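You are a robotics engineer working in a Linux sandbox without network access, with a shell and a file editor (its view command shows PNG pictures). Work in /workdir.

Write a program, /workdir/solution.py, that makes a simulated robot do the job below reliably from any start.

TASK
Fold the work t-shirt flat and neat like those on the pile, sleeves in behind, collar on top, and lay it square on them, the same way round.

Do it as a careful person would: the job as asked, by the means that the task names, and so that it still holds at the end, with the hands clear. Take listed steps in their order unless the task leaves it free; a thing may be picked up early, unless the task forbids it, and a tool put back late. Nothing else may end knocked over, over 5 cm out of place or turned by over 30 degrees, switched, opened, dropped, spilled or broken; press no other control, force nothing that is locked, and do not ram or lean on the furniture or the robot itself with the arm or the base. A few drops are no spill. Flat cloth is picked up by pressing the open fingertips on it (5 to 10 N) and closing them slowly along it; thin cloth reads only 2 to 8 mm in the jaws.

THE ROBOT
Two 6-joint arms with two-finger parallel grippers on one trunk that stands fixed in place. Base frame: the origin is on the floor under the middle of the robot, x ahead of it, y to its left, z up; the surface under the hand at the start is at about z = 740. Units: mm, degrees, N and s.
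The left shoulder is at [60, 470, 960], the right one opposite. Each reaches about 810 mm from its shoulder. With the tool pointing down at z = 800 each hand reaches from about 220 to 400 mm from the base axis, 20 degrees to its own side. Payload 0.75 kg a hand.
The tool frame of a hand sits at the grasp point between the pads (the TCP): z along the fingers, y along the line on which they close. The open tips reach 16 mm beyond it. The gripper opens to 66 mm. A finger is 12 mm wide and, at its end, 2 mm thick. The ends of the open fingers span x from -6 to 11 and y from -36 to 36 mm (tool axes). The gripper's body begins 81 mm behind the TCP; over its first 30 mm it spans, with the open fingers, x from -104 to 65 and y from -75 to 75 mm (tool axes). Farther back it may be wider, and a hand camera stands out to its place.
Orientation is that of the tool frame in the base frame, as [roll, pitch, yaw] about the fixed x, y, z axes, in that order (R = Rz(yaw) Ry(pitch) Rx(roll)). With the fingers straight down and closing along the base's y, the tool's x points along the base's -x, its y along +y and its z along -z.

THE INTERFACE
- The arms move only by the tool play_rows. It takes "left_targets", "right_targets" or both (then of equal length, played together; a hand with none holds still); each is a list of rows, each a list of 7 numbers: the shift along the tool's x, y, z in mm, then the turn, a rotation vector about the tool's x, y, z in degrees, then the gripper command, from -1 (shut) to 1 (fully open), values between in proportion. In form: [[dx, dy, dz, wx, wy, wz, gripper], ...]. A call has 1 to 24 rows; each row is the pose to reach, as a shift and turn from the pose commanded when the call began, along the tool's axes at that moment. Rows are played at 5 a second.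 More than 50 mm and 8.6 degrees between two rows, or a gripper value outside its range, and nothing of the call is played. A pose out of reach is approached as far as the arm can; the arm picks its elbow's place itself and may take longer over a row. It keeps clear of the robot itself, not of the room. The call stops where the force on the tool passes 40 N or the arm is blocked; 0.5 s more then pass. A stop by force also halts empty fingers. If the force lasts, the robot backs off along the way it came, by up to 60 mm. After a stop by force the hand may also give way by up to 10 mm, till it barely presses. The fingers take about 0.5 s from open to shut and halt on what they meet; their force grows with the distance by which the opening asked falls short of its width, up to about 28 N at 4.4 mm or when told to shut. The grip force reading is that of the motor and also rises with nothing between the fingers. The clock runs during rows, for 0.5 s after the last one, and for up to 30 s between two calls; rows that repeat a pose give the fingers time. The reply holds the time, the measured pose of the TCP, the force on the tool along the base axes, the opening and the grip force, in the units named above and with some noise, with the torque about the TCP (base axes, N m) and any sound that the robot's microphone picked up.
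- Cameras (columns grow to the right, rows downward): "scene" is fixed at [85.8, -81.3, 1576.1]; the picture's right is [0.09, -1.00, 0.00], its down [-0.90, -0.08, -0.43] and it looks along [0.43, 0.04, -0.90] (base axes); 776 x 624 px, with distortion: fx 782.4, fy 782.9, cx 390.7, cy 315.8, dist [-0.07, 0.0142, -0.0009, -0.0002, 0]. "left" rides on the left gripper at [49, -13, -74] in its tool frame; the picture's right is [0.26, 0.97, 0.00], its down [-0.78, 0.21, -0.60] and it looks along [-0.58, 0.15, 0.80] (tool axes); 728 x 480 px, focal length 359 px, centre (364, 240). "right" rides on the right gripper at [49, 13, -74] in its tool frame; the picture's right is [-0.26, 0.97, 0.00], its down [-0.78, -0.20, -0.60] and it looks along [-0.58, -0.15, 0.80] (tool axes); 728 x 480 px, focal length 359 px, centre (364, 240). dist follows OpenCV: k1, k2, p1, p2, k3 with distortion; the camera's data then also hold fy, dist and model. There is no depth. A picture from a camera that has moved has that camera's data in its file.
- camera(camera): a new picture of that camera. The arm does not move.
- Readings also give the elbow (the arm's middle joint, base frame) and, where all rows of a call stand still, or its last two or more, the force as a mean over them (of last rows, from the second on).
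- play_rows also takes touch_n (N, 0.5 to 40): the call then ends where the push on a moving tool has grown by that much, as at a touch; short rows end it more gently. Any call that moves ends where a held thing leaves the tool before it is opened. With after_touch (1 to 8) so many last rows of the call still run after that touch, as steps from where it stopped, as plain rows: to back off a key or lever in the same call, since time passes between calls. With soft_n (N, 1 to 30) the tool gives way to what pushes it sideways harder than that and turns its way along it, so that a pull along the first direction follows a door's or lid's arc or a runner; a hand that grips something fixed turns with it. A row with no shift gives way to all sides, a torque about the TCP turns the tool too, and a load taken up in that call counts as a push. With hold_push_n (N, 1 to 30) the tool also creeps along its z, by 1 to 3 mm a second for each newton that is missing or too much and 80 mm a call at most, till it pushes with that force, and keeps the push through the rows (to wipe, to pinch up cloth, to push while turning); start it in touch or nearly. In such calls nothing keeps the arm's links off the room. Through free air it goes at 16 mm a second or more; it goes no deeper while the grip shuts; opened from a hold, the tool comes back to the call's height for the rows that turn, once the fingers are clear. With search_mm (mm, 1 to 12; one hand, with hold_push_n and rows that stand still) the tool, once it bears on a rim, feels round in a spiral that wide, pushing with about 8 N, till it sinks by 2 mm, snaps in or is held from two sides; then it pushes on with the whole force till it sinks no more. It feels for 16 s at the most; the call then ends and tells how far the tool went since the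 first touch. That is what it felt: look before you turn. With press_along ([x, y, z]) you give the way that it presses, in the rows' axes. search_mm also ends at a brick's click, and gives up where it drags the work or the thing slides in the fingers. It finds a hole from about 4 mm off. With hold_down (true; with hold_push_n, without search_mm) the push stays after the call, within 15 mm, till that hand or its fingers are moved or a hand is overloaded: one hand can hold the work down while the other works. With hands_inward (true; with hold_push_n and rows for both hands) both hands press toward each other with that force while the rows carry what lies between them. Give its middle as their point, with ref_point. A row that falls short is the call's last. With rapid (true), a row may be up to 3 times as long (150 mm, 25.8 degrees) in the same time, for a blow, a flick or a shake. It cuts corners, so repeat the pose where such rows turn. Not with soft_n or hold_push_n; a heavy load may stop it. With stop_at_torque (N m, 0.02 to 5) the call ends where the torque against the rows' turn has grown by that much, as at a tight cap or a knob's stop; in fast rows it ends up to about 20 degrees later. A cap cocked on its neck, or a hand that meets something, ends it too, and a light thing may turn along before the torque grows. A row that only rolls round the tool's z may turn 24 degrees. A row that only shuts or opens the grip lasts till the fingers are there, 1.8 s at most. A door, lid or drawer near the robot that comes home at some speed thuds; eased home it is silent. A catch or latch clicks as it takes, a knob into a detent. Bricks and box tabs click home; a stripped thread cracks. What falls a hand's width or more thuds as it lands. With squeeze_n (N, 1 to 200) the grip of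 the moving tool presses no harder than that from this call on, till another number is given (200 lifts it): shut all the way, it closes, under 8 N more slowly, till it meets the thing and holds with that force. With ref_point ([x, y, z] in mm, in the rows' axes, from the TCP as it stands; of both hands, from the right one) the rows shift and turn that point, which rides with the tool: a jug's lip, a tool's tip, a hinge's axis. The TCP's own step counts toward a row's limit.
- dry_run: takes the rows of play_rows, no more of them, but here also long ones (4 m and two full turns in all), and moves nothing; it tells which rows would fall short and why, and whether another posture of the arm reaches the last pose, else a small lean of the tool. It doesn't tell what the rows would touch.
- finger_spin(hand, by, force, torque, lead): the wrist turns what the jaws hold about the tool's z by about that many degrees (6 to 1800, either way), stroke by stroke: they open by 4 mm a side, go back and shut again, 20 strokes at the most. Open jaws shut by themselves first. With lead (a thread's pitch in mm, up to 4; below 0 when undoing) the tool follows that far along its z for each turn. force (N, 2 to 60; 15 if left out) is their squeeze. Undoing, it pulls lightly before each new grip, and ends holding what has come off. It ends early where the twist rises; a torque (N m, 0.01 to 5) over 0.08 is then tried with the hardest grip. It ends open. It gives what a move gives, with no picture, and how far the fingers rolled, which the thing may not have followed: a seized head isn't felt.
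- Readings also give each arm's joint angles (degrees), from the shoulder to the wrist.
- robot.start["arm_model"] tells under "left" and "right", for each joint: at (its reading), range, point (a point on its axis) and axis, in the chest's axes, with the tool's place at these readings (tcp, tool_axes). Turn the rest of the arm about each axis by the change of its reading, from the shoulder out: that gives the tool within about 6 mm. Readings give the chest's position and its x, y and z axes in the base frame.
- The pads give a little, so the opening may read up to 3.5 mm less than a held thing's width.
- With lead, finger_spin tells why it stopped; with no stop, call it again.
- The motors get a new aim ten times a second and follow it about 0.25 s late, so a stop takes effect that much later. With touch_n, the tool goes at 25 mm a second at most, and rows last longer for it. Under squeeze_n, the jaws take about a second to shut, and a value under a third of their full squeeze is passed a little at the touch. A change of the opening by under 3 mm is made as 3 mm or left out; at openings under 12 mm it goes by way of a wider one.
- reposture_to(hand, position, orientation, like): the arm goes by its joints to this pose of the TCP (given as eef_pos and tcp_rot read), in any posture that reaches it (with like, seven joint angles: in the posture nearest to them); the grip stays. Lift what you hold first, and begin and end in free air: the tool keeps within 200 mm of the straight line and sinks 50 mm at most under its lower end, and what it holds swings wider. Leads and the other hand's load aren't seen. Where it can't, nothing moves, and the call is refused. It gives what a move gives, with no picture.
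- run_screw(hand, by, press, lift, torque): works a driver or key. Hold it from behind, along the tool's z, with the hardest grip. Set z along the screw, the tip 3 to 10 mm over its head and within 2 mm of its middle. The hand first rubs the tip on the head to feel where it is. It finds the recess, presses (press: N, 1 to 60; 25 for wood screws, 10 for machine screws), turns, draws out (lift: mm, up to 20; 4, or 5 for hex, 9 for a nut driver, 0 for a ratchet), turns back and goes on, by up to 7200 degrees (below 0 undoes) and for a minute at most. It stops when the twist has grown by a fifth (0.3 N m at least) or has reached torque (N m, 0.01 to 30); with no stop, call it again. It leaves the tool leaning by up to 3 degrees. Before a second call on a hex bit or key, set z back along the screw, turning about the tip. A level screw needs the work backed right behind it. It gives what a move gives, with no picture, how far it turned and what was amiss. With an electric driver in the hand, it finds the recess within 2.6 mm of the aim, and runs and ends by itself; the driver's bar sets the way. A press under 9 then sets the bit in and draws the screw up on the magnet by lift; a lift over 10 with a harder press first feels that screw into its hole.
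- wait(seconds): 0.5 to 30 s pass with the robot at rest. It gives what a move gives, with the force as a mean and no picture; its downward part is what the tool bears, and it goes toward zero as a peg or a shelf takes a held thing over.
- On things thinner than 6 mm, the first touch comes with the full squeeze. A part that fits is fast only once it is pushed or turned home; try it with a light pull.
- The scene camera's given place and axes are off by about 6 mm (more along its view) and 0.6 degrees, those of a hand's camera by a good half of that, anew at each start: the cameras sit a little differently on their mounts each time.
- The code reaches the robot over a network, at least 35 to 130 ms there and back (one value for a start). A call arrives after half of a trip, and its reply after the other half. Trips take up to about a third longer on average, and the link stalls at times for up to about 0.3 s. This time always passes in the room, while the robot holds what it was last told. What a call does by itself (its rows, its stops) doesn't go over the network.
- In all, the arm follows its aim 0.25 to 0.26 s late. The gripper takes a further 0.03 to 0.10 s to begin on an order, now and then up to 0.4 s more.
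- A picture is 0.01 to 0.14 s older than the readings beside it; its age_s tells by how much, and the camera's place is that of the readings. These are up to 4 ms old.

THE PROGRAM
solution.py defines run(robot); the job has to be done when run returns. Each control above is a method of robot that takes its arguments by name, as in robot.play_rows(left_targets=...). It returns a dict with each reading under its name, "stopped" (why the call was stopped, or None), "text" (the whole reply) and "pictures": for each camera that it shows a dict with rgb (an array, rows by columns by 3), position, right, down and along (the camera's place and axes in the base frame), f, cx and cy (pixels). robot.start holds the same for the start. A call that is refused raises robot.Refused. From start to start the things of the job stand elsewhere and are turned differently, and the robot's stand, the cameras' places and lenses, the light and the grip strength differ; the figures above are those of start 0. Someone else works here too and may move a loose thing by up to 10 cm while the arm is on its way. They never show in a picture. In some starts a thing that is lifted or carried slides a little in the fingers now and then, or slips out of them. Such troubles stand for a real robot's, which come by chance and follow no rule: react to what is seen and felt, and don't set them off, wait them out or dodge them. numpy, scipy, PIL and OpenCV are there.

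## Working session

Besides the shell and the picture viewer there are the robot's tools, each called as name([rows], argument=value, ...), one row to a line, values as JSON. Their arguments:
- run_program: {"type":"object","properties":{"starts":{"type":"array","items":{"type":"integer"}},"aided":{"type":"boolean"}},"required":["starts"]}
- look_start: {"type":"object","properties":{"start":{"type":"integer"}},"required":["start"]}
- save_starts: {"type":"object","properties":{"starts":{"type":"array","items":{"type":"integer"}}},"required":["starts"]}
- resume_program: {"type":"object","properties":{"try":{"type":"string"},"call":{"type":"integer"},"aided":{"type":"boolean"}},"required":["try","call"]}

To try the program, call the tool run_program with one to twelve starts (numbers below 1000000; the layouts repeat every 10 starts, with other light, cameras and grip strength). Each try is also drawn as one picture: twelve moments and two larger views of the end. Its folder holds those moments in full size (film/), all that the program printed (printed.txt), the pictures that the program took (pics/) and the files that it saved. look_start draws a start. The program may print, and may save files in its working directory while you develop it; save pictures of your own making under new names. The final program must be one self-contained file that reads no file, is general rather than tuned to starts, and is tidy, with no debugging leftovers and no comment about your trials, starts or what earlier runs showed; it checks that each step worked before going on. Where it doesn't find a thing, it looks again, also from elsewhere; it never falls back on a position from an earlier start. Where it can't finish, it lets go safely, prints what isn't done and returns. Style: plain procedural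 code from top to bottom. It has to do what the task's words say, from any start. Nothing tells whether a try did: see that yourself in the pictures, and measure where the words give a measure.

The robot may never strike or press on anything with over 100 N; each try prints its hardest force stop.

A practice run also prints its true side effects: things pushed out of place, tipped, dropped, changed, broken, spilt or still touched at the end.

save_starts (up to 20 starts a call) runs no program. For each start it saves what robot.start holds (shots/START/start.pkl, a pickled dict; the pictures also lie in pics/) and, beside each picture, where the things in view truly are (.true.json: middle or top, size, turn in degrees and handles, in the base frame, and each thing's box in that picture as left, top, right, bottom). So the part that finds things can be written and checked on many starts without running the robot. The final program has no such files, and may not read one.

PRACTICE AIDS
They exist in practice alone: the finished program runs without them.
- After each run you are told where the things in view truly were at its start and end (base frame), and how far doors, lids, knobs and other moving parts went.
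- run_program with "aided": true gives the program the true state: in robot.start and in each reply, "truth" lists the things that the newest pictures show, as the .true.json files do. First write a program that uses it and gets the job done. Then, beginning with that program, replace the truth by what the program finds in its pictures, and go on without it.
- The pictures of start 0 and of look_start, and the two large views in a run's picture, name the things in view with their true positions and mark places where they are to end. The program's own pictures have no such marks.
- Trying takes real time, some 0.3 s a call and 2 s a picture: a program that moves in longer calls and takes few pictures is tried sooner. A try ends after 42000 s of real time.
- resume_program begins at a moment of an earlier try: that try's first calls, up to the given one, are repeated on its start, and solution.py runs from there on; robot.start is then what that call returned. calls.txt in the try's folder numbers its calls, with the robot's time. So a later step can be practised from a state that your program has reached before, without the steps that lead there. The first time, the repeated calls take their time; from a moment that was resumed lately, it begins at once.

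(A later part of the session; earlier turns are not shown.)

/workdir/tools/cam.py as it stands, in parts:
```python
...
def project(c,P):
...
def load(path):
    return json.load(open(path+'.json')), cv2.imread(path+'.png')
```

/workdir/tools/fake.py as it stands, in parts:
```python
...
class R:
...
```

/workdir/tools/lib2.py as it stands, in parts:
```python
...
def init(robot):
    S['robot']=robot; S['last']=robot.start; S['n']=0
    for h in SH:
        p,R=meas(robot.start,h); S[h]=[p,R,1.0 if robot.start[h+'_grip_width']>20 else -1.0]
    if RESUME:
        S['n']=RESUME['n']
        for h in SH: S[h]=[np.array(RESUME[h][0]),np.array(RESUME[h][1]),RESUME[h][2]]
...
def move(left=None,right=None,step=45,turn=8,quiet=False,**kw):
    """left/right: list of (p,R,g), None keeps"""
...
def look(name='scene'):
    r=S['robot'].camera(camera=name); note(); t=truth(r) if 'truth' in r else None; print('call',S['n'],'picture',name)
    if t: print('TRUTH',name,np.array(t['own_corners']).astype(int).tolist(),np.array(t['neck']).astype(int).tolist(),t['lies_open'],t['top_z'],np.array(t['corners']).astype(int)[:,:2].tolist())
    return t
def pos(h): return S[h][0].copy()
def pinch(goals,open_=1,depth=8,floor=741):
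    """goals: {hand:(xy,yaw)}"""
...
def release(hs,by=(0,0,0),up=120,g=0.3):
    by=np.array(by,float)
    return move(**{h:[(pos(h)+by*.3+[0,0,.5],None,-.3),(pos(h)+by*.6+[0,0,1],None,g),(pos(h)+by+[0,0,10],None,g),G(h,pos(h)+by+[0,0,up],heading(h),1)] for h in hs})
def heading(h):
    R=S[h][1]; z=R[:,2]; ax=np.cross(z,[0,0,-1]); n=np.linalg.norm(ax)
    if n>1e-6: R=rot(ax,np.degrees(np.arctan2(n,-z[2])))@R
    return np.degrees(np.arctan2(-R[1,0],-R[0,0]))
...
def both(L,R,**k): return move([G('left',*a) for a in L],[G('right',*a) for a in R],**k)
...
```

View /workdir/pics/m.png

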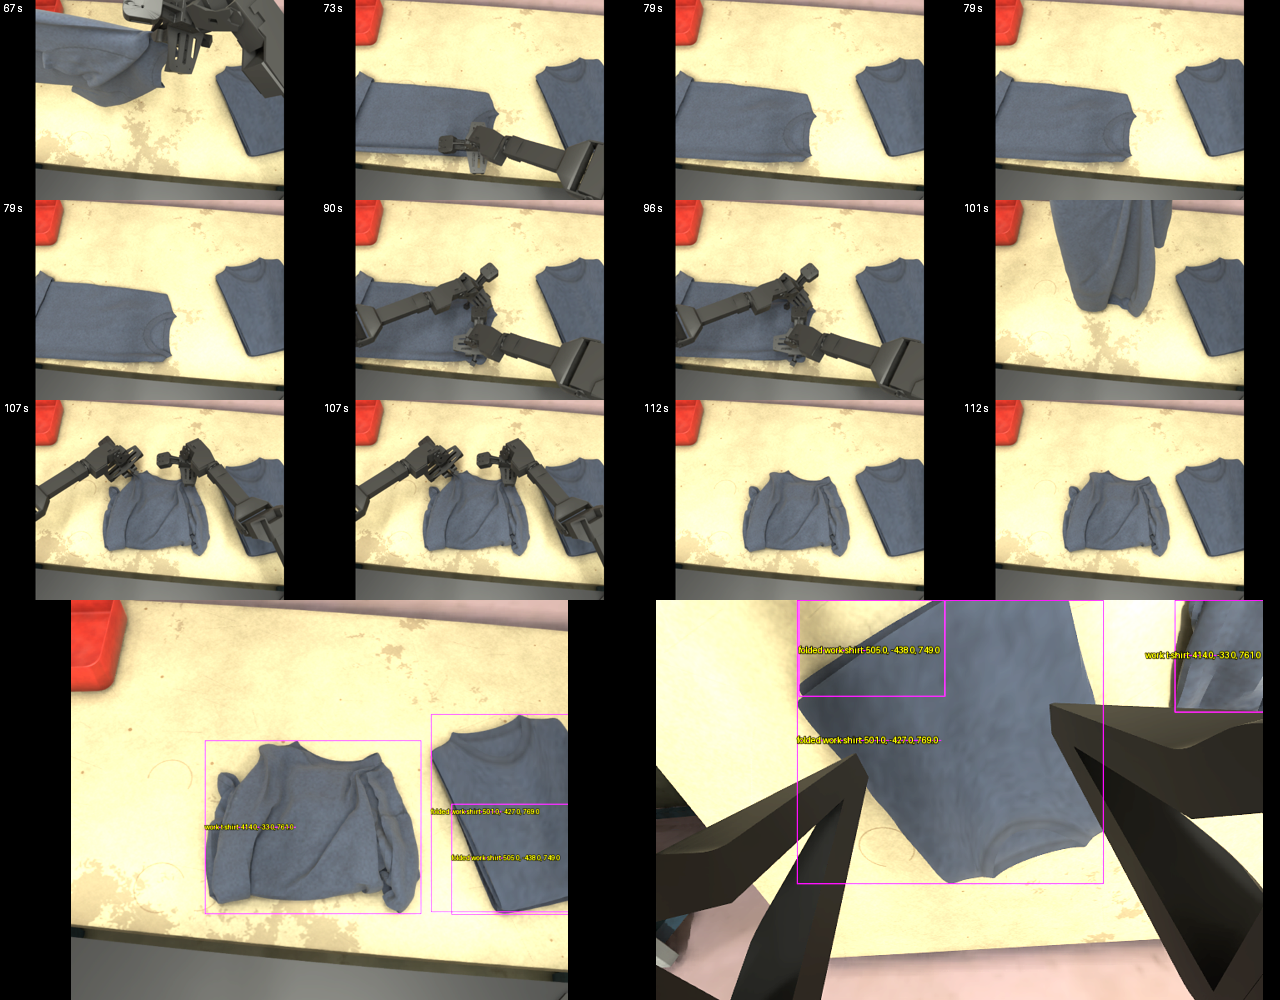

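```bash
cd /workdir; ls; ls tools runs; cat tools/lib2.py; cat tools/build.py
```

```text
exp.py
pics
runs
shots
solution.py
start0
tools
runs:
002_start6
003_start6
004_start0
004_start1
004_start3
004_start4
004_start5
004_start6
004_start8
004_start9
005_start6
005_start9
006_start13
006_start16
006_start3
006_start5
006_start6
006_start8
007_start1
007_start13
007_start5
007_start6
007_start7
007_start9
008_start0
008_start9
009_start0
010_start0
011_start0
012_start0
013_start0
014_start0
015_start0
016_start0
017_start0
018_start0
019_start0
020_start0

tools:
build.py
cam.py
fake.py
lib0.py
lib1.py
lib2.py
mont.py
reg_test.py
tv.py
import numpy as np, cv2, json, time, pickle
from scipy.spatial.transform import Rotation as Rot
SH={'left':np.array([60.,470,960]),'right':np.array([60.,-470,960])}
DOWN=np.diag([-1.,1,-1])
S={}
import builtins
LOG=open('log.txt','w',buffering=1)
def print(*a): builtins.print(*a,file=LOG)
np.set_printoptions(suppress=True)
def rot(axis,deg): 
    axis=np.array(axis,float); return Rot.from_rotvec(axis/np.linalg.norm(axis)*np.radians(deg)).as_matrix()
def meas(r,h): return np.array(r[h+'_eef_pos'],float), Rot.from_euler('xyz',r[h+'_tcp_rot'],degrees=True).as_matrix()
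def ori(h,p,yaw=0,tilt=0):
    d=np.array(p[:2])-SH[h][:2]; d/=np.linalg.norm(d)
    return rot([d[1],-d[0],0],tilt)@rot([0,0,1],yaw)@DOWN
def azim(h,p):
    d=np.array(p[:2])-SH[h][:2]; return np.degrees(np.arctan2(d[1],d[0]))
STATE=open('state.jsonl','w',buffering=1)
def note():
    S['n']+=1; STATE.write(json.dumps({'n':S['n'],**{h:[np.array(S[h][0]).tolist(),np.array(S[h][1]).tolist(),float(S[h][2])] for h in SH}})+'\n')
def init(robot):
    S['robot']=robot; S['last']=robot.start; S['n']=0
    for h in SH:
        p,R=meas(robot.start,h); S[h]=[p,R,1.0 if robot.start[h+'_grip_width']>20 else -1.0]
    if RESUME:
        S['n']=RESUME['n']
        for h in SH: S[h]=[np.array(RESUME[h][0]),np.array(RESUME[h][1]),RESUME[h][2]]
def show(r,hs=SH):
    for h in hs:
        p,R=meas(r,h)
        print(f"#{S['n']+1} t{r['time']:.1f} {h[0]} cmd",np.round(S[h][0]),'err',np.round(p-S[h][0],1),'rot',np.round(np.degrees(Rot.from_matrix(R@S[h][1].T).as_rotvec()),1),'F',r[h+'_ft_force'],'w',r[h+'_grip_width'],r[h+'_gripper_force'],'j',np.round(r[h+'_joint angles']).astype(int).tolist(),(r['stopped'] or '')[:70])
def move(left=None,right=None,step=45,turn=8,quiet=False,**kw):
    """left/right: list of (p,R,g), None keeps"""
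    way={h:w for h,w in (('left',left),('right',right)) if w}
    n=max(len(w) for w in way.values())
    cur={h:list(S[h]) for h in way}; rows={h:[] for h in way}
    for i in range(n):
        nxt={}
        for h,w in way.items():
            t=w[i] if i<len(w) else (None,None,None)
            nxt[h]=[cur[h][k] if t[k] is None else np.array(t[k],float) for k in range(3)]
        k=1
        for h in way:
            k=max(k,np.linalg.norm(nxt[h][0]-cur[h][0])/step,np.degrees(Rot.from_matrix(cur[h][1].T@nxt[h][1]).magnitude())/turn)
        k=int(np.ceil(k))
        for h in way:
            rv=Rot.from_matrix(cur[h][1].T@nxt[h][1]).as_rotvec()
            for j in range(1,k+1):
                f=j/k; rows[h].append([cur[h][0]+(nxt[h][0]-cur[h][0])*f,cur[h][1]@Rot.from_rotvec(rv*f).as_matrix(),float(cur[h][2]+(nxt[h][2]-cur[h][2])*f)])
        cur=nxt
    N=len(rows[h])
    for a in range(0,N,24):
        args={}
        for h in way:
            p0,R0,_=S[h]
            args[h+'_targets']=[[*map(float,R0.T@(p-p0)),*map(float,np.degrees(Rot.from_matrix(R0.T@R).as_rotvec())),g] for p,R,g in rows[h][a:a+24]]
        t0=time.time()
        r=S['robot'].play_rows(**args,**kw); S['last']=r
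        for h in way: S[h]=list(rows[h][a:a+24][-1])
        if not quiet: show(r,way)
        extra=[l for l in r['text'].split('\n') if not l.startswith(('time','left_','right_','chest','left joints','right joints'))]
        if extra and not r['stopped']: print('TEXT',extra)
        if r['stopped'] or 'short' in r['text']:
            for h in way: S[h][0],S[h][1]=meas(r,h)
            note(); print('STOP',r['stopped'],extra); raise Exception('stopped')
        note()
    return r
def pic(name='scene'):
    r=S['robot'].camera(camera=name)
    if 'truth' in r:
        T=r['truth']; T=T['things'] if isinstance(T,dict) else T
        for t in T:
            if t['name']=='work t-shirt': print('TRUTH',{k:v for k,v in t.items() if k not in('name','box')})
    return r['pictures'][name]

def joints(h,p,R):
    w=np.array(p)-200*R[:,2]-SH[h]; r=np.hypot(w[0],w[1]); d=np.linalg.norm(w)
    if d>595 or d<150 or r<60 or w[0]<-40: return None
    e1=np.arctan2(w[2],r)+np.arccos((305.8**2+d*d-300**2)/(2*305.8*d))
    if not 11<np.degrees(e1)<170: return None
    a=np.array([w[0]/r,w[1]/r,0]); f=(w-305.8*(a*np.cos(e1)+[0,0,np.sin(e1)]))/300
    pitch=np.degrees(np.arccos(np.clip(f@R[:,2],-1,1)))
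    return pitch if pitch<118 else None
def G(h,p,yaw=None,g=None,pref=0):
    """yaw: heading of the jaws (0 closes along y); None = arm's own plane"""
    p=np.array(p,float); yaw=azim(h,p) if yaw is None else yaw
    for k in range(60):
        for t in sorted(range(-20,130,2),key=lambda t:abs(t-pref)):
            R=ori(h,p,yaw,t)
            if joints(h,p,R) is not None and (t<=44 or p[2]>800+(t-44)*2.5):
                if k: print('clamped',h,np.round(p),k*5)
                return (p,R,g)
        p=p-[5,0,0]
    raise Exception('unreachable')
def pinch_pose(h,xy,yaw):
    p=np.array([xy[0],xy[1],757.]); az=azim(h,p); best=None
    for d in range(-90,91,10):
        y=az+(yaw+d-az+90)%180-90 if abs((yaw+d-az+180)%360-180)>125 else az+(yaw+d-az+180)%360-180
        for t in range(-42,43,3):
            R=rot([0,0,1],y)@rot([0,-1,0],t)@DOWN
            if joints(h,p,R) is not None and joints(h,p+[0,0,50],R) is not None:
                c=abs(d)+abs(t)*.8
                if best is None or c<best[0]: best=(c,R,y,t)
    if best is None: print('UNREACHABLE',h,xy); return rot([0,0,1],az)@rot([0,-1,0],42)@DOWN,az
    print('pinch',h,np.round(xy),'yaw',round(best[2]),'lean',best[3])
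    return best[1],best[2]
def truth(r=None):
    r=r or S['last']
    for t in r['truth']:
        if t['name']=='work t-shirt': return t
def look(name='scene'):
    r=S['robot'].camera(camera=name); note(); t=truth(r) if 'truth' in r else None; print('call',S['n'],'picture',name)
    if t: print('TRUTH',name,np.array(t['own_corners']).astype(int).tolist(),np.array(t['neck']).astype(int).tolist(),t['lies_open'],t['top_z'],np.array(t['corners']).astype(int)[:,:2].tolist())
    return t
def pos(h): return S[h][0].copy()
def pinch(goals,open_=1,depth=8,floor=741):
    """goals: {hand:(xy,yaw)}"""
    way={}
    for h,(xy,yaw) in goals.items():
        R,y=pinch_pose(h,xy,yaw); S[h+'yaw']=y
        tip=np.array([xy[0],xy[1],floor])-16*R[:,2]; q=lambda z:tip+[0,0,z]
        gs=np.linspace(open_,-1,6)[1:].tolist()+[-1,-1]
        way[h]=[G(h,q(130),y,open_),(q(50),R,None),(q(20),None,None),(q(3),None,None),(q(-depth),None,None),(q(-depth-.3),None,None)]+[(q(-depth-.3*(i%2)),None,g) for i,g in enumerate(gs)]
    return move(**way)
def release(hs,by=(0,0,0),up=120,g=0.3):
    by=np.array(by,float)
    return move(**{h:[(pos(h)+by*.3+[0,0,.5],None,-.3),(pos(h)+by*.6+[0,0,1],None,g),(pos(h)+by+[0,0,10],None,g),G(h,pos(h)+by+[0,0,up],heading(h),1)] for h in hs})
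def heading(h):
    R=S[h][1]; z=R[:,2]; ax=np.cross(z,[0,0,-1]); n=np.linalg.norm(ax)
    if n>1e-6: R=rot(ax,np.degrees(np.arctan2(n,-z[2])))@R
    return np.degrees(np.arctan2(-R[1,0],-R[0,0]))
def overview(h,p,tilt=40,back=True,roll=None):
    roll=roll or (170 if h=='left' else -170); az=azim(h,p)
    move(**{h:[G(h,p,None,1,tilt)]},rapid=True,step=100,turn=16)
    move(**{h:[G(h,p,az+roll,1,tilt),(None,None,None)]},turn=23)
    t=look(h)
    if back: move(**{h:[G(h,p,None,1,tilt)]},turn=23)
    return t
def both(L,R,**k): return move([G('left',*a) for a in L],[G('right',*a) for a in R],**k)
def unit(v): return np.array(v,float)/np.linalg.norm(v)
def ang(v): return np.degrees(np.arctan2(v[1],v[0]))
def gap(r=None):
    r=r or S['last']; return np.linalg.norm(meas(r,'left')[0]-meas(r,'right')[0])
def stretch(limit,stepmm=20,slack=14):
    """moves the left hand away till the arms lag"""
    while True:
        d=pos('left')-pos('right'); n=np.linalg.norm(d); print('stretch cmd',round(n),'meas',round(gap()))
        if n-gap()>slack or n>limit: return gap()
        move([(pos('left')+d/n*stepmm/2,None,None)],[(pos('right')-d/n*stepmm/2,None,None)],quiet=True)
def exact(h,xy,yaw,open_=1,depth=8,floor=741,lean=None):
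    return pinch({h:(xy,yaw)},open_,depth,floor)
def ulay(xf,s,yl,yr,Ll,Lr,yawl,yawr,flap=190,over=5,lead=45):
    """s=+1: held edge ends on the far side"""
    def P(y,L,yaw):
        return [([xf+s*170,y,758+L+flap],yaw,None,10),([xf-s*lead,y,758+L+15],yaw),([xf,y,758+L],yaw),([xf+s*(L+over),y,768],yaw)]
    return both(P(yl,Ll,yawl),P(yr,Lr,yawr))
def dry(left=None,right=None):
    args={}
    for h,w in (('left',left),('right',right)):
        if w:
            p0,R0,_=S[h]
            args[h+'_targets']=[[*map(float,R0.T@(np.array(p)-p0)),*map(float,np.degrees(Rot.from_matrix(R0.T@R).as_rotvec())),.3] for p,R in w]
    r=S['robot'].dry_run(**args); note(); return r
def LP(xy,yaw,lean,z=741):
    R=rot([0,0,1],yaw)@rot([0,-1,0],lean)@DOWN; return np.array([xy[0],xy[1],z])-16*R[:,2],R
import sys,json
st=None
if len(sys.argv)>2:
    st=[json.loads(l) for l in open(f'/workdir/runs/{sys.argv[2]}/state.jsonl')]
    st=[s for s in st if s['n']==int(sys.argv[3])][0]
open('/workdir/solution.py','w').write(f'RESUME={st!r}\n'+open('/workdir/tools/lib2.py').read()+open(sys.argv[1]).read())
```

```bash
cd /workdir; cat exp.py; cat tools/tv.py tools/cam.py; ls runs/017_start0 runs/017_start0/pics; cat runs/017_start0/log.txt | cut -c1-220; cat runs/017_start0/calls.txt | cut -c1-100
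```

```text
def run(robot):
    init(robot)
    pinch({'left':((490,-62),-45),'right':((278,-68),0)},open_=.3)
    b=pos('left'); a=pos('right'); yw=heading('left')
    L=[(b+[0,20,120],yw)]; R=[(a+[0,20,120],0)]
    for th,c,z in ((15,(385,20),1000),(50,(400,30),1200),(90,(470,-20),1400)):
        e=np.array([np.cos(np.radians(th)),np.sin(np.radians(th))])*108
        L.append(([c[0]+e[0],c[1]+e[1],z],yw+th)); R.append(([c[0]-e[0],c[1]-e[1],z],th))
    both(L,R); look()
    ulay(260,1,70,-146,310,310,45,90,flap=200,lead=40)
    look()
    release(['left','right'])
    both([([300,560,1100],)],[([350,-450,1000],)]); look()
# tv.py cols scale files... : top views -> pics/m.png
import sys; sys.path.insert(0,'/workdir/tools')
from cam import *
cols=int(sys.argv[1]); s=float(sys.argv[2]); ims=[]
for f in sys.argv[3:]:
    f=f.replace('.png',''); c,im=load(f)
    x0,y0,w,h=850,620,1300,700
    r,cc=np.mgrid[0:int(h/s),0:int(w/s)]
    uv=project(c,np.stack([x0-r*s,y0-cc*s,np.full(r.shape,742.)],-1)).astype(np.float32)
    t=cv2.remap(im,uv[...,0],uv[...,1],cv2.INTER_LINEAR)
    t=np.clip(t.astype(float)*1.5,0,255).astype(np.uint8)
    t=grid(t,x0,y0,s)
    cv2.putText(t,f.replace('runs/','').replace('pics/',''),(4,14),0,.45,(0,255,255),1); ims.append(t)
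rows=[np.hstack(ims[i:i+cols]) for i in range(0,len(ims),cols)]
W=max(r.shape[1] for r in rows)
cv2.imwrite('/workdir/pics/m.png',np.vstack([np.pad(r,((0,0),(0,W-r.shape[1]),(0,0))) for r in rows]))
import numpy as np, cv2, json, pickle
def project(c,P):
    P=np.asarray(P,float); d=P-np.array(c['position'])
    z=d@np.array(c['along']); x=d@np.array(c['right'])/z; y=d@np.array(c['down'])/z
    if c.get('dist') is not None:
        k1,k2,p1,p2,k3=c['dist']; r2=np.minimum(x*x+y*y,3)
        s=1+k1*r2+k2*r2**2+k3*r2**3
        x,y=x*s+2*p1*x*y+p2*(r2+2*x*x), y*s+p1*(r2+2*y*y)+2*p2*x*y
    u=c['f']*x+c['cx']; v=c.get('fy',c['f'])*y+c['cy']
    u=np.where(z>1,u,-1e4); v=np.where(z>1,v,-1e4)
    return np.stack([u,v],-1)
def top(c,rgb,z=740,x0=1000,y0=900,w=1800,h=1000,s=2):
    r,cc=np.mgrid[0:h//s,0:w//s]
    P=np.stack([x0-r*s,y0-cc*s,np.full(r.shape,z)],-1)
    uv=project(c,P).astype(np.float32)
    return cv2.remap(rgb,uv[...,0],uv[...,1],cv2.INTER_LINEAR)
def grid(im,x0=1000,y0=900,s=2,step=100):
    im=im.copy()
    for x in range(-500,1500,step):
        for y in range(-1500,1500,step):
            p=(int((y0-y)/s),int((x0-x)/s))
            cv2.circle(im,p,2 if x and y else 3,(0,255,255) if x%500 and y%500 else (0,0,255),-1)
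    return im
def load(path):
    return json.load(open(path+'.json')), cv2.imread(path+'.png')
runs/017_start0:
calls.txt
film
film.png
log.txt
pics
printed.txt
solution.py
state.jsonl

runs/017_start0/pics:
033_scene.json
033_scene.png
039_scene.json
039_scene.png
#22 t73.1 l cmd [255. 460. 768.] err [10.3 -8.5  2.4] rot [-1.6 -1.6  0.1] F [2.8, -3.4, 7.5] w 4.9 27.8 j [4, 7, 0, 153, 4, 19, -90] 
#22 t73.1 r cmd [270. -70. 768.] err [1.3 8.2 9. ] rot [ 1.3 -0.9  0.8] F [1.4, 4.1, 1.2] w 3.5 21.5 j [63, 36, 0, 94, 0, 49, -28] 
#23 t75.9 l cmd [255. 460. 888.] err [-6.6 -5.9 -6.3] rot [-1.3  0.6 -0.7] F [-0.6, 0.1, -3.0] w 65.9 0.0 j [4, -20, 0, 147, 2, 54, -88] 
#23 t75.9 r cmd [270. -70. 888.] err [  0.   -2.5 -13.5] rot [-1.4  0.2 -0.2] F [-0.2, 0.0, -3.7] w 65.9 0.1 j [62, 26, 0, 90, 0, 66, -27] 
#24 t79.2 l cmd [ 300.  560. 1100.] err [-3.6 -1.4 -6.6] rot [-1.6  0.2 -0.7] F [-2.1, -1.2, -2.8] w 65.9 0.1 j [-22, -19, 0, 104, 1, 97, -2] 
#24 t79.2 r cmd [ 350. -450. 1000.] err [-2.2  1.3 -4.6] rot [0.8 1.  0.5] F [0.1, -1.1, -2.6] w 65.9 0.0 j [4, -11, 0, 115, 1, 77, -1] 
call 25 picture scene
TRUTH scene [[557, 429, 759], [280, 472, 756], [441, 51, 746], [389, 70, 741]] [350, -93, 742] 0.47 783.0 [[557, 429], [246, 484], [249, -77], [501, -73]]
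1 2.4 s play_rows
2 2.4 s camera
3 14.0 s play_rows
4 19.4 s play_rows
5 24.3 s play_rows
6 24.4 s camera
7 40.5 s play_rows
8 41.4 s play_rows
9 47.0 s play_rows
10 49.5 s play_rows
11 51.5 s play_rows
12 53.8 s play_rows
13 53.9 s camera
14 60.1 s play_rows
15 61.1 s play_rows
16 64.5 s play_rows
17 65.2 s play_rows
18 66.0 s play_rows
19 66.7 s play_rows
20 67.5 s play_rows
21 67.5 s camera
22 73.1 s play_rows
23 75.9 s play_rows
24 79.2 s play_rows
25 79.3 s camera
```

View /workdir/start0/pics/000_scene.png

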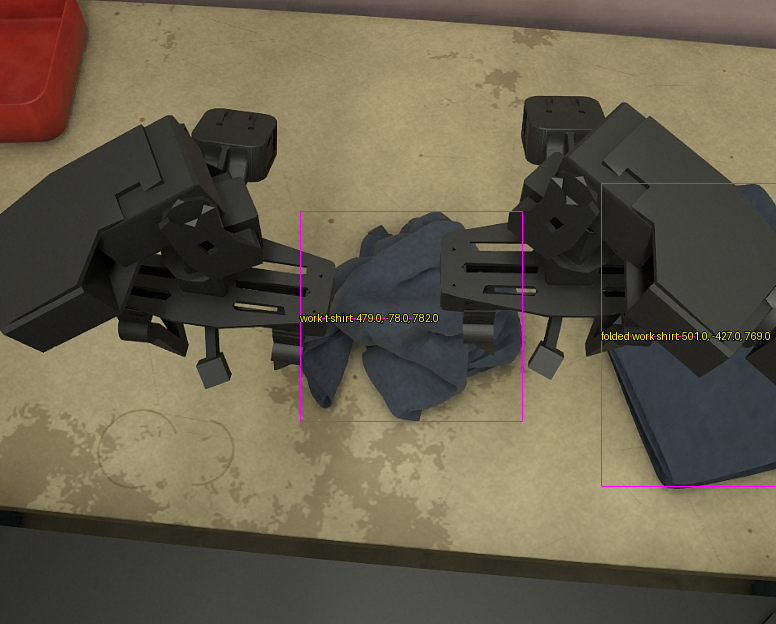

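```bash
cd /workdir; python3 tools/tv.py 1 1.2 runs/017_start0/pics/039_scene.png; ls runs/010_start0/pics runs/016_start0/pics; cat shots/0/*.true.json | head -80
```

```text
runs/010_start0/pics:
032_scene.json
032_scene.png
035_scene.json
035_scene.png
042_left.json
042_left.png
045_scene.json
045_scene.png

runs/016_start0/pics:
059_scene.json
059_scene.png
067_left.json
067_left.png
070_scene.json
070_scene.pngcat: 'shots/0/*.true.json': No such file or directory
```

View /workdir/pics/m.png

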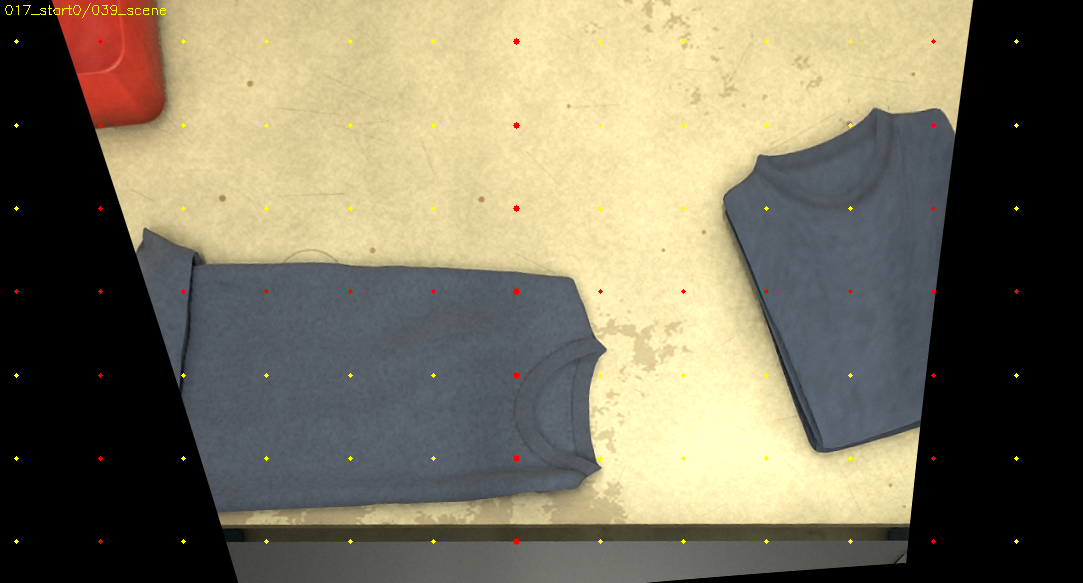

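```bash
cd /workdir; cat > exp.py <<'E'
def tight():
    return move([(None,None,-1)]*3,[(None,None,-1)]*3)
def run(robot):
    init(robot)
    pinch({'left':((520,215),-80),'right':((258,215),80)},open_=.8)
    tight()
    b=pos('left'); a=pos('right'); yw=heading('left'); yr=heading('right')
    L=[(b+[5,0,60],yw),(b+[5,-20,200],yw)]; R=[(a+[0,0,60],yr),(a+[0,-20,200],yr)]
    for th,c,z in ((0,(400,170),1150),(30,(450,110),1170),(60,(520,50),1170),(90,(620,0),1150)):
        e=np.array([np.cos(np.radians(th)),np.sin(np.radians(th))])*135
        L.append(([c[0]+e[0],c[1]+e[1],z],yw+th)); R.append(([c[0]-e[0],c[1]-e[1],z],yr+th))
    both(L,R); look()
    P=lambda y,yaw:[([640,y,1090],yaw),([560,y,990],yaw),([430,y,860],yaw),([310,y,775],yaw)]
    both(P(135,yw+90),P(-135,yr+90))
    look()
    release(['left','right'])
    both([([300,560,1100],)],[([350,-450,1000],)]); look()
E
python3 tools/build.py exp.py 017_start0 25; cat tools/fake.py | head -30; python3 tools/fake.py | tail -5; cat log.txt | cut -c1-150
```

```text
# dry test of a program without the simulator
import pickle,json,sys,numpy as np,os
os.chdir('/tmp'); ns={}; exec(open('/workdir/solution.py').read(),ns)
class R:
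    def __init__(s):
        s.start=pickle.load(open('/workdir/shots/6/start.pkl','rb')); s.start['truth']=json.load(open('/workdir/shots/6/pics/000_scene.true.json'))['things']; s.rows=0
    def play_rows(s,left_targets=None,right_targets=None,**k):
        for T in (left_targets,right_targets):
            if T:
                T=np.array(T); d=np.diff(np.vstack([np.zeros(7),T]),axis=0); m=3 if k.get('rapid') else 1
                assert np.linalg.norm(d[:,:3],axis=1).max()<=50*m, d
                assert np.linalg.norm(d[:,3:5],axis=1).max()<=9.5*m, d
        s.rows+=len(left_targets or right_targets)+2.5; return s.start
    def camera(s,camera): return s.start
r=R(); ns['run'](r); print('time',r.rows/5); os.system('grep -E "clamp|UNREA|pinch" /tmp/log.txt')
pinch left [520 215] yaw -80 lean 0
UNREACHABLE right (258, 215)
time 23.6cat: log.txt: No such file or directory
```

resume_program(try="017_start0", call=25, aided=true)

```text
start 0: the program crashed; ended at 84 s after 1 calls; force stops 0; side effects: none; picture: runs/021_start0/film.png
truly, at the start (base frame, mm): work t-shirt middle [479.0, -78.0, 782.0], its own corners (two of the hem, then the upper outer ends) [[448.0, -24.0, 742.0], [388.0, -80.0, 741.0], [519.0, -139.0, 741.0], [373.0, 32.0, 741.0]], the middle of its top edge [506.0, -73.0, 748.0], 13% lying open; folded work shirt middle [501.0, -427.0, 769.0], turned -69.0 degrees
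truly, at the end (base frame, mm): work t-shirt middle [371.0, 204.0, 748.0], its own corners (two of the hem, then the upper outer ends) [[557.0, 429.0, 759.0], [280.0, 472.0, 756.0], [441.0, 51.0, 746.0], [389.0, 70.0, 741.0]], the middle of its top edge [350.0, -93.0, 742.0], 47% lying open; red wash basin middle [790.0, 570.0, 780.0], turned -84.0 degrees
Traceback (most recent call last):
  File "solution.py", line 171, in run
    pinch({'left':((520,215),-80),'right':((258,215),80)},open_=.8)
    ~~~~~^^^^^^^^^^^^^^^^^^^^^^^^^^^^^^^^^^^^^^^^^^^^^^^^^^^^^^^^^^
  File "solution.py", line 125, in pinch
    return move(**way)
  File "solution.py", line 66, in move
    note(); print('STOP',r['stopped'],extra); raise Exception('stopped')
                                              ^^^^^^^^^^^^^^^^^^^^^^^^^^
Exception: stopped
```

```bash
cd /workdir; cut -c1-210 runs/021_start0/log.txt; ls runs/021_start0/pics
```

```text
pinch left [520 215] yaw -80 lean 0
UNREACHABLE right (258, 215)
#26 t83.5 l cmd [520. 215. 749.] err [ 2.9  1.6 35.2] rot [-0.9 -0.2  0.7] F [0.5, -0.4, 1.3] w 60.1 0.1 j [28, 47, 0, 71, 1, 62, -51] 
#26 t83.5 r cmd [255. 205. 745.] err [ 2.8  6.5 51.7] rot [ 0.9 -0.4 -0. ] F [0.5, -2.7, 6.9] w 60.1 0.0 j [74, 62, 0, 49, 0, 26, 0] 
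TEXT ["right hand out of reach, approached as far as the arm can: row 18 (row 18: the arm would meet the robot's body; short by 13.0 mm and 0.0 degrees)"]
STOP None ["right hand out of reach, approached as far as the arm can: row 18 (row 18: the arm would meet the robot's body; short by 13.0 mm and 0.0 degrees)"]
039_scene.json
039_scene.png
```

View /workdir/runs/021_start0/film.png

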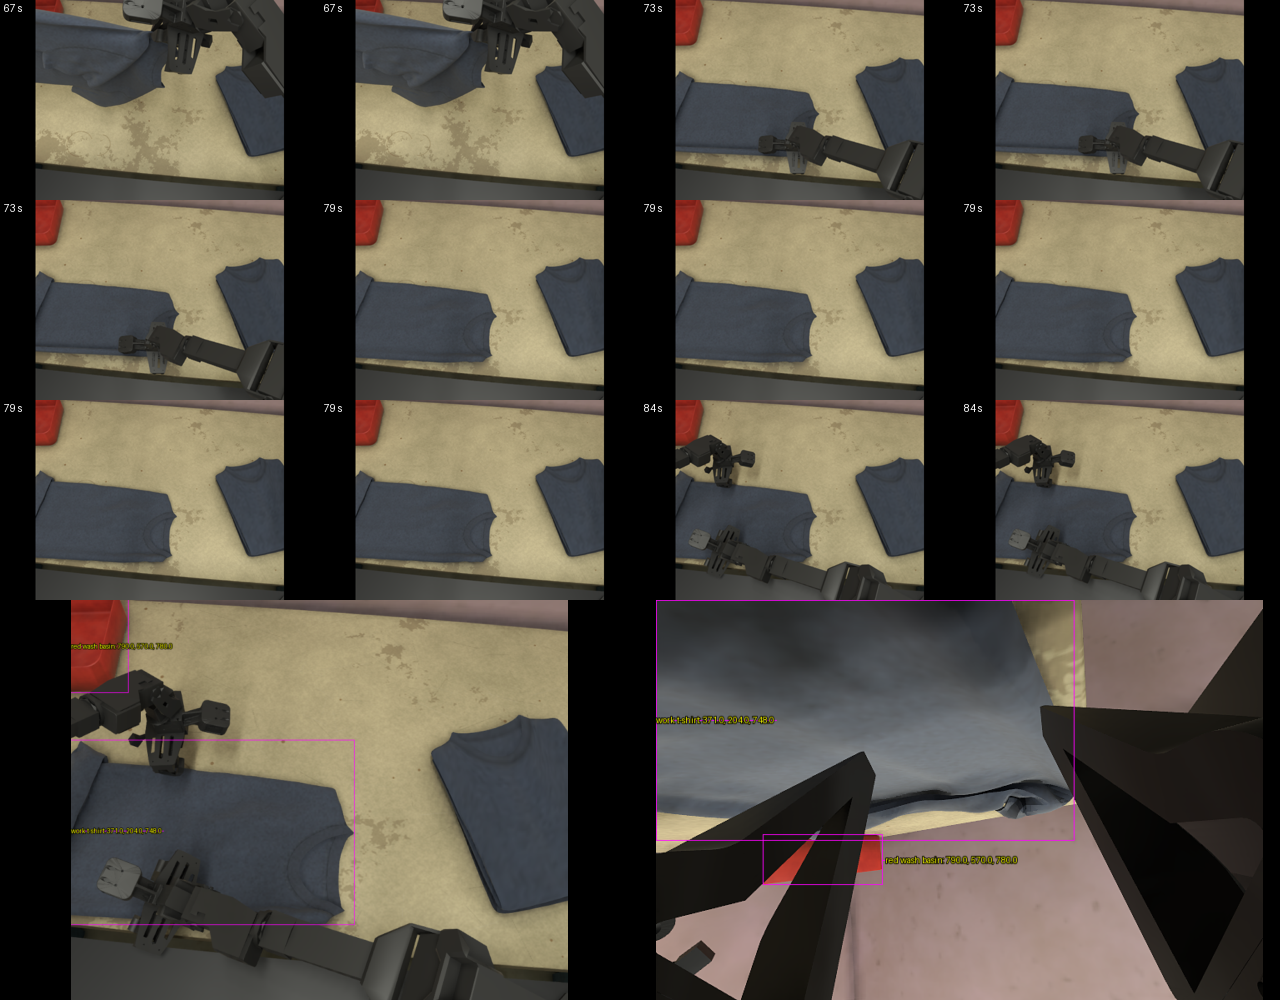

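```bash
cd /workdir
ls shots/0 shots/0/pics; cat shots/0/pics/000_scene.true.json; cat > /tmp/p.py <<'E'
import sys; sys.path.insert(0,'/workdir/tools')
from cam import *
import glob
PILE={0:(501,-427,-69),1:(399,-268,-80),2:(399,-308,-74),3:(491,-438,-102),4:(452,-245,-80),5:(385,-465,-87),6:(403,-433,-98),7:(405,-367,-103),8:(411,-416,-78),9:(455,-424,-100)}
fs=[('runs/017_start0/pics/039_scene',0)]
for r in sorted(glob.glob('runs/00[4678]_start*')):
    s=int(r.split('start')[1]); p=sorted(glob.glob(r+'/pics/*_scene.png'))
    if p: fs.append((p[-1][:-4],s%10))
ims=[]
for f,l in fs[:24]:
    c,im=load(f); x,y,a=PILE[l]; a=np.radians(a+90); u=np.array([np.cos(a),np.sin(a)]); v=np.array([-u[1],u[0]])
    r,cc=np.mgrid[0:230,0:190]; A=230-r*2.; B=190-cc*2.
    P=np.stack([x+A*u[0]+B*v[0],y+A*u[1]+B*v[1],np.full(r.shape,775.)],-1)
    uv=project(c,P).astype(np.float32); t=cv2.remap(im,uv[...,0],uv[...,1],cv2.INTER_LINEAR)
    t=np.clip(t*1.6,0,255).astype(np.uint8); cv2.rectangle(t,(95-71,115-93),(95+71,115+93),(0,255,255),1); cv2.putText(t,f[5:16],(2,10),0,.35,(0,0,255),1); ims.append(t)
while len(ims)%6: ims.append(ims[0]*0)
cv2.imwrite('pics/m.png',np.vstack([np.hstack(ims[i:i+6]) for i in range(0,len(ims),6)]))
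E
python3 /tmp/p.py
```

```text
shots/0:
pics
start.pkl

shots/0/pics:
000_left.json
000_left.png
000_left.true.json
000_right.json
000_right.png
000_right.true.json
000_scene.json
000_scene.png
000_scene.true.json
{"time_s": 0.0, "things": [{"name": "work t-shirt", "centre": [479.0, -78.0, 782.0], "corners": [[609.0, -79.0, 751.0], [416.0, 59.0, 748.0], [353.0, 16.0, 747.0], [441.0, -204.0, 763.0]], "top_z": 869.0, "own_corners": [[448.0, -24.0, 742.0], [388.0, -80.0, 741.0], [519.0, -139.0, 741.0], [373.0, 32.0, 741.0]], "lies_open": 0.13, "neck": [506.0, -73.0, 748.0], "box": [300, 211, 522, 421]}, {"name": "folded work shirt", "centre": [501.0, -427.0, 769.0], "size": [286.0, 372.0, 20.0], "yaw": -69.0, "tilt": 0, "foot_top_z": [760.0, 779.0], "box": [601, 183, 787, 486]}]}
```

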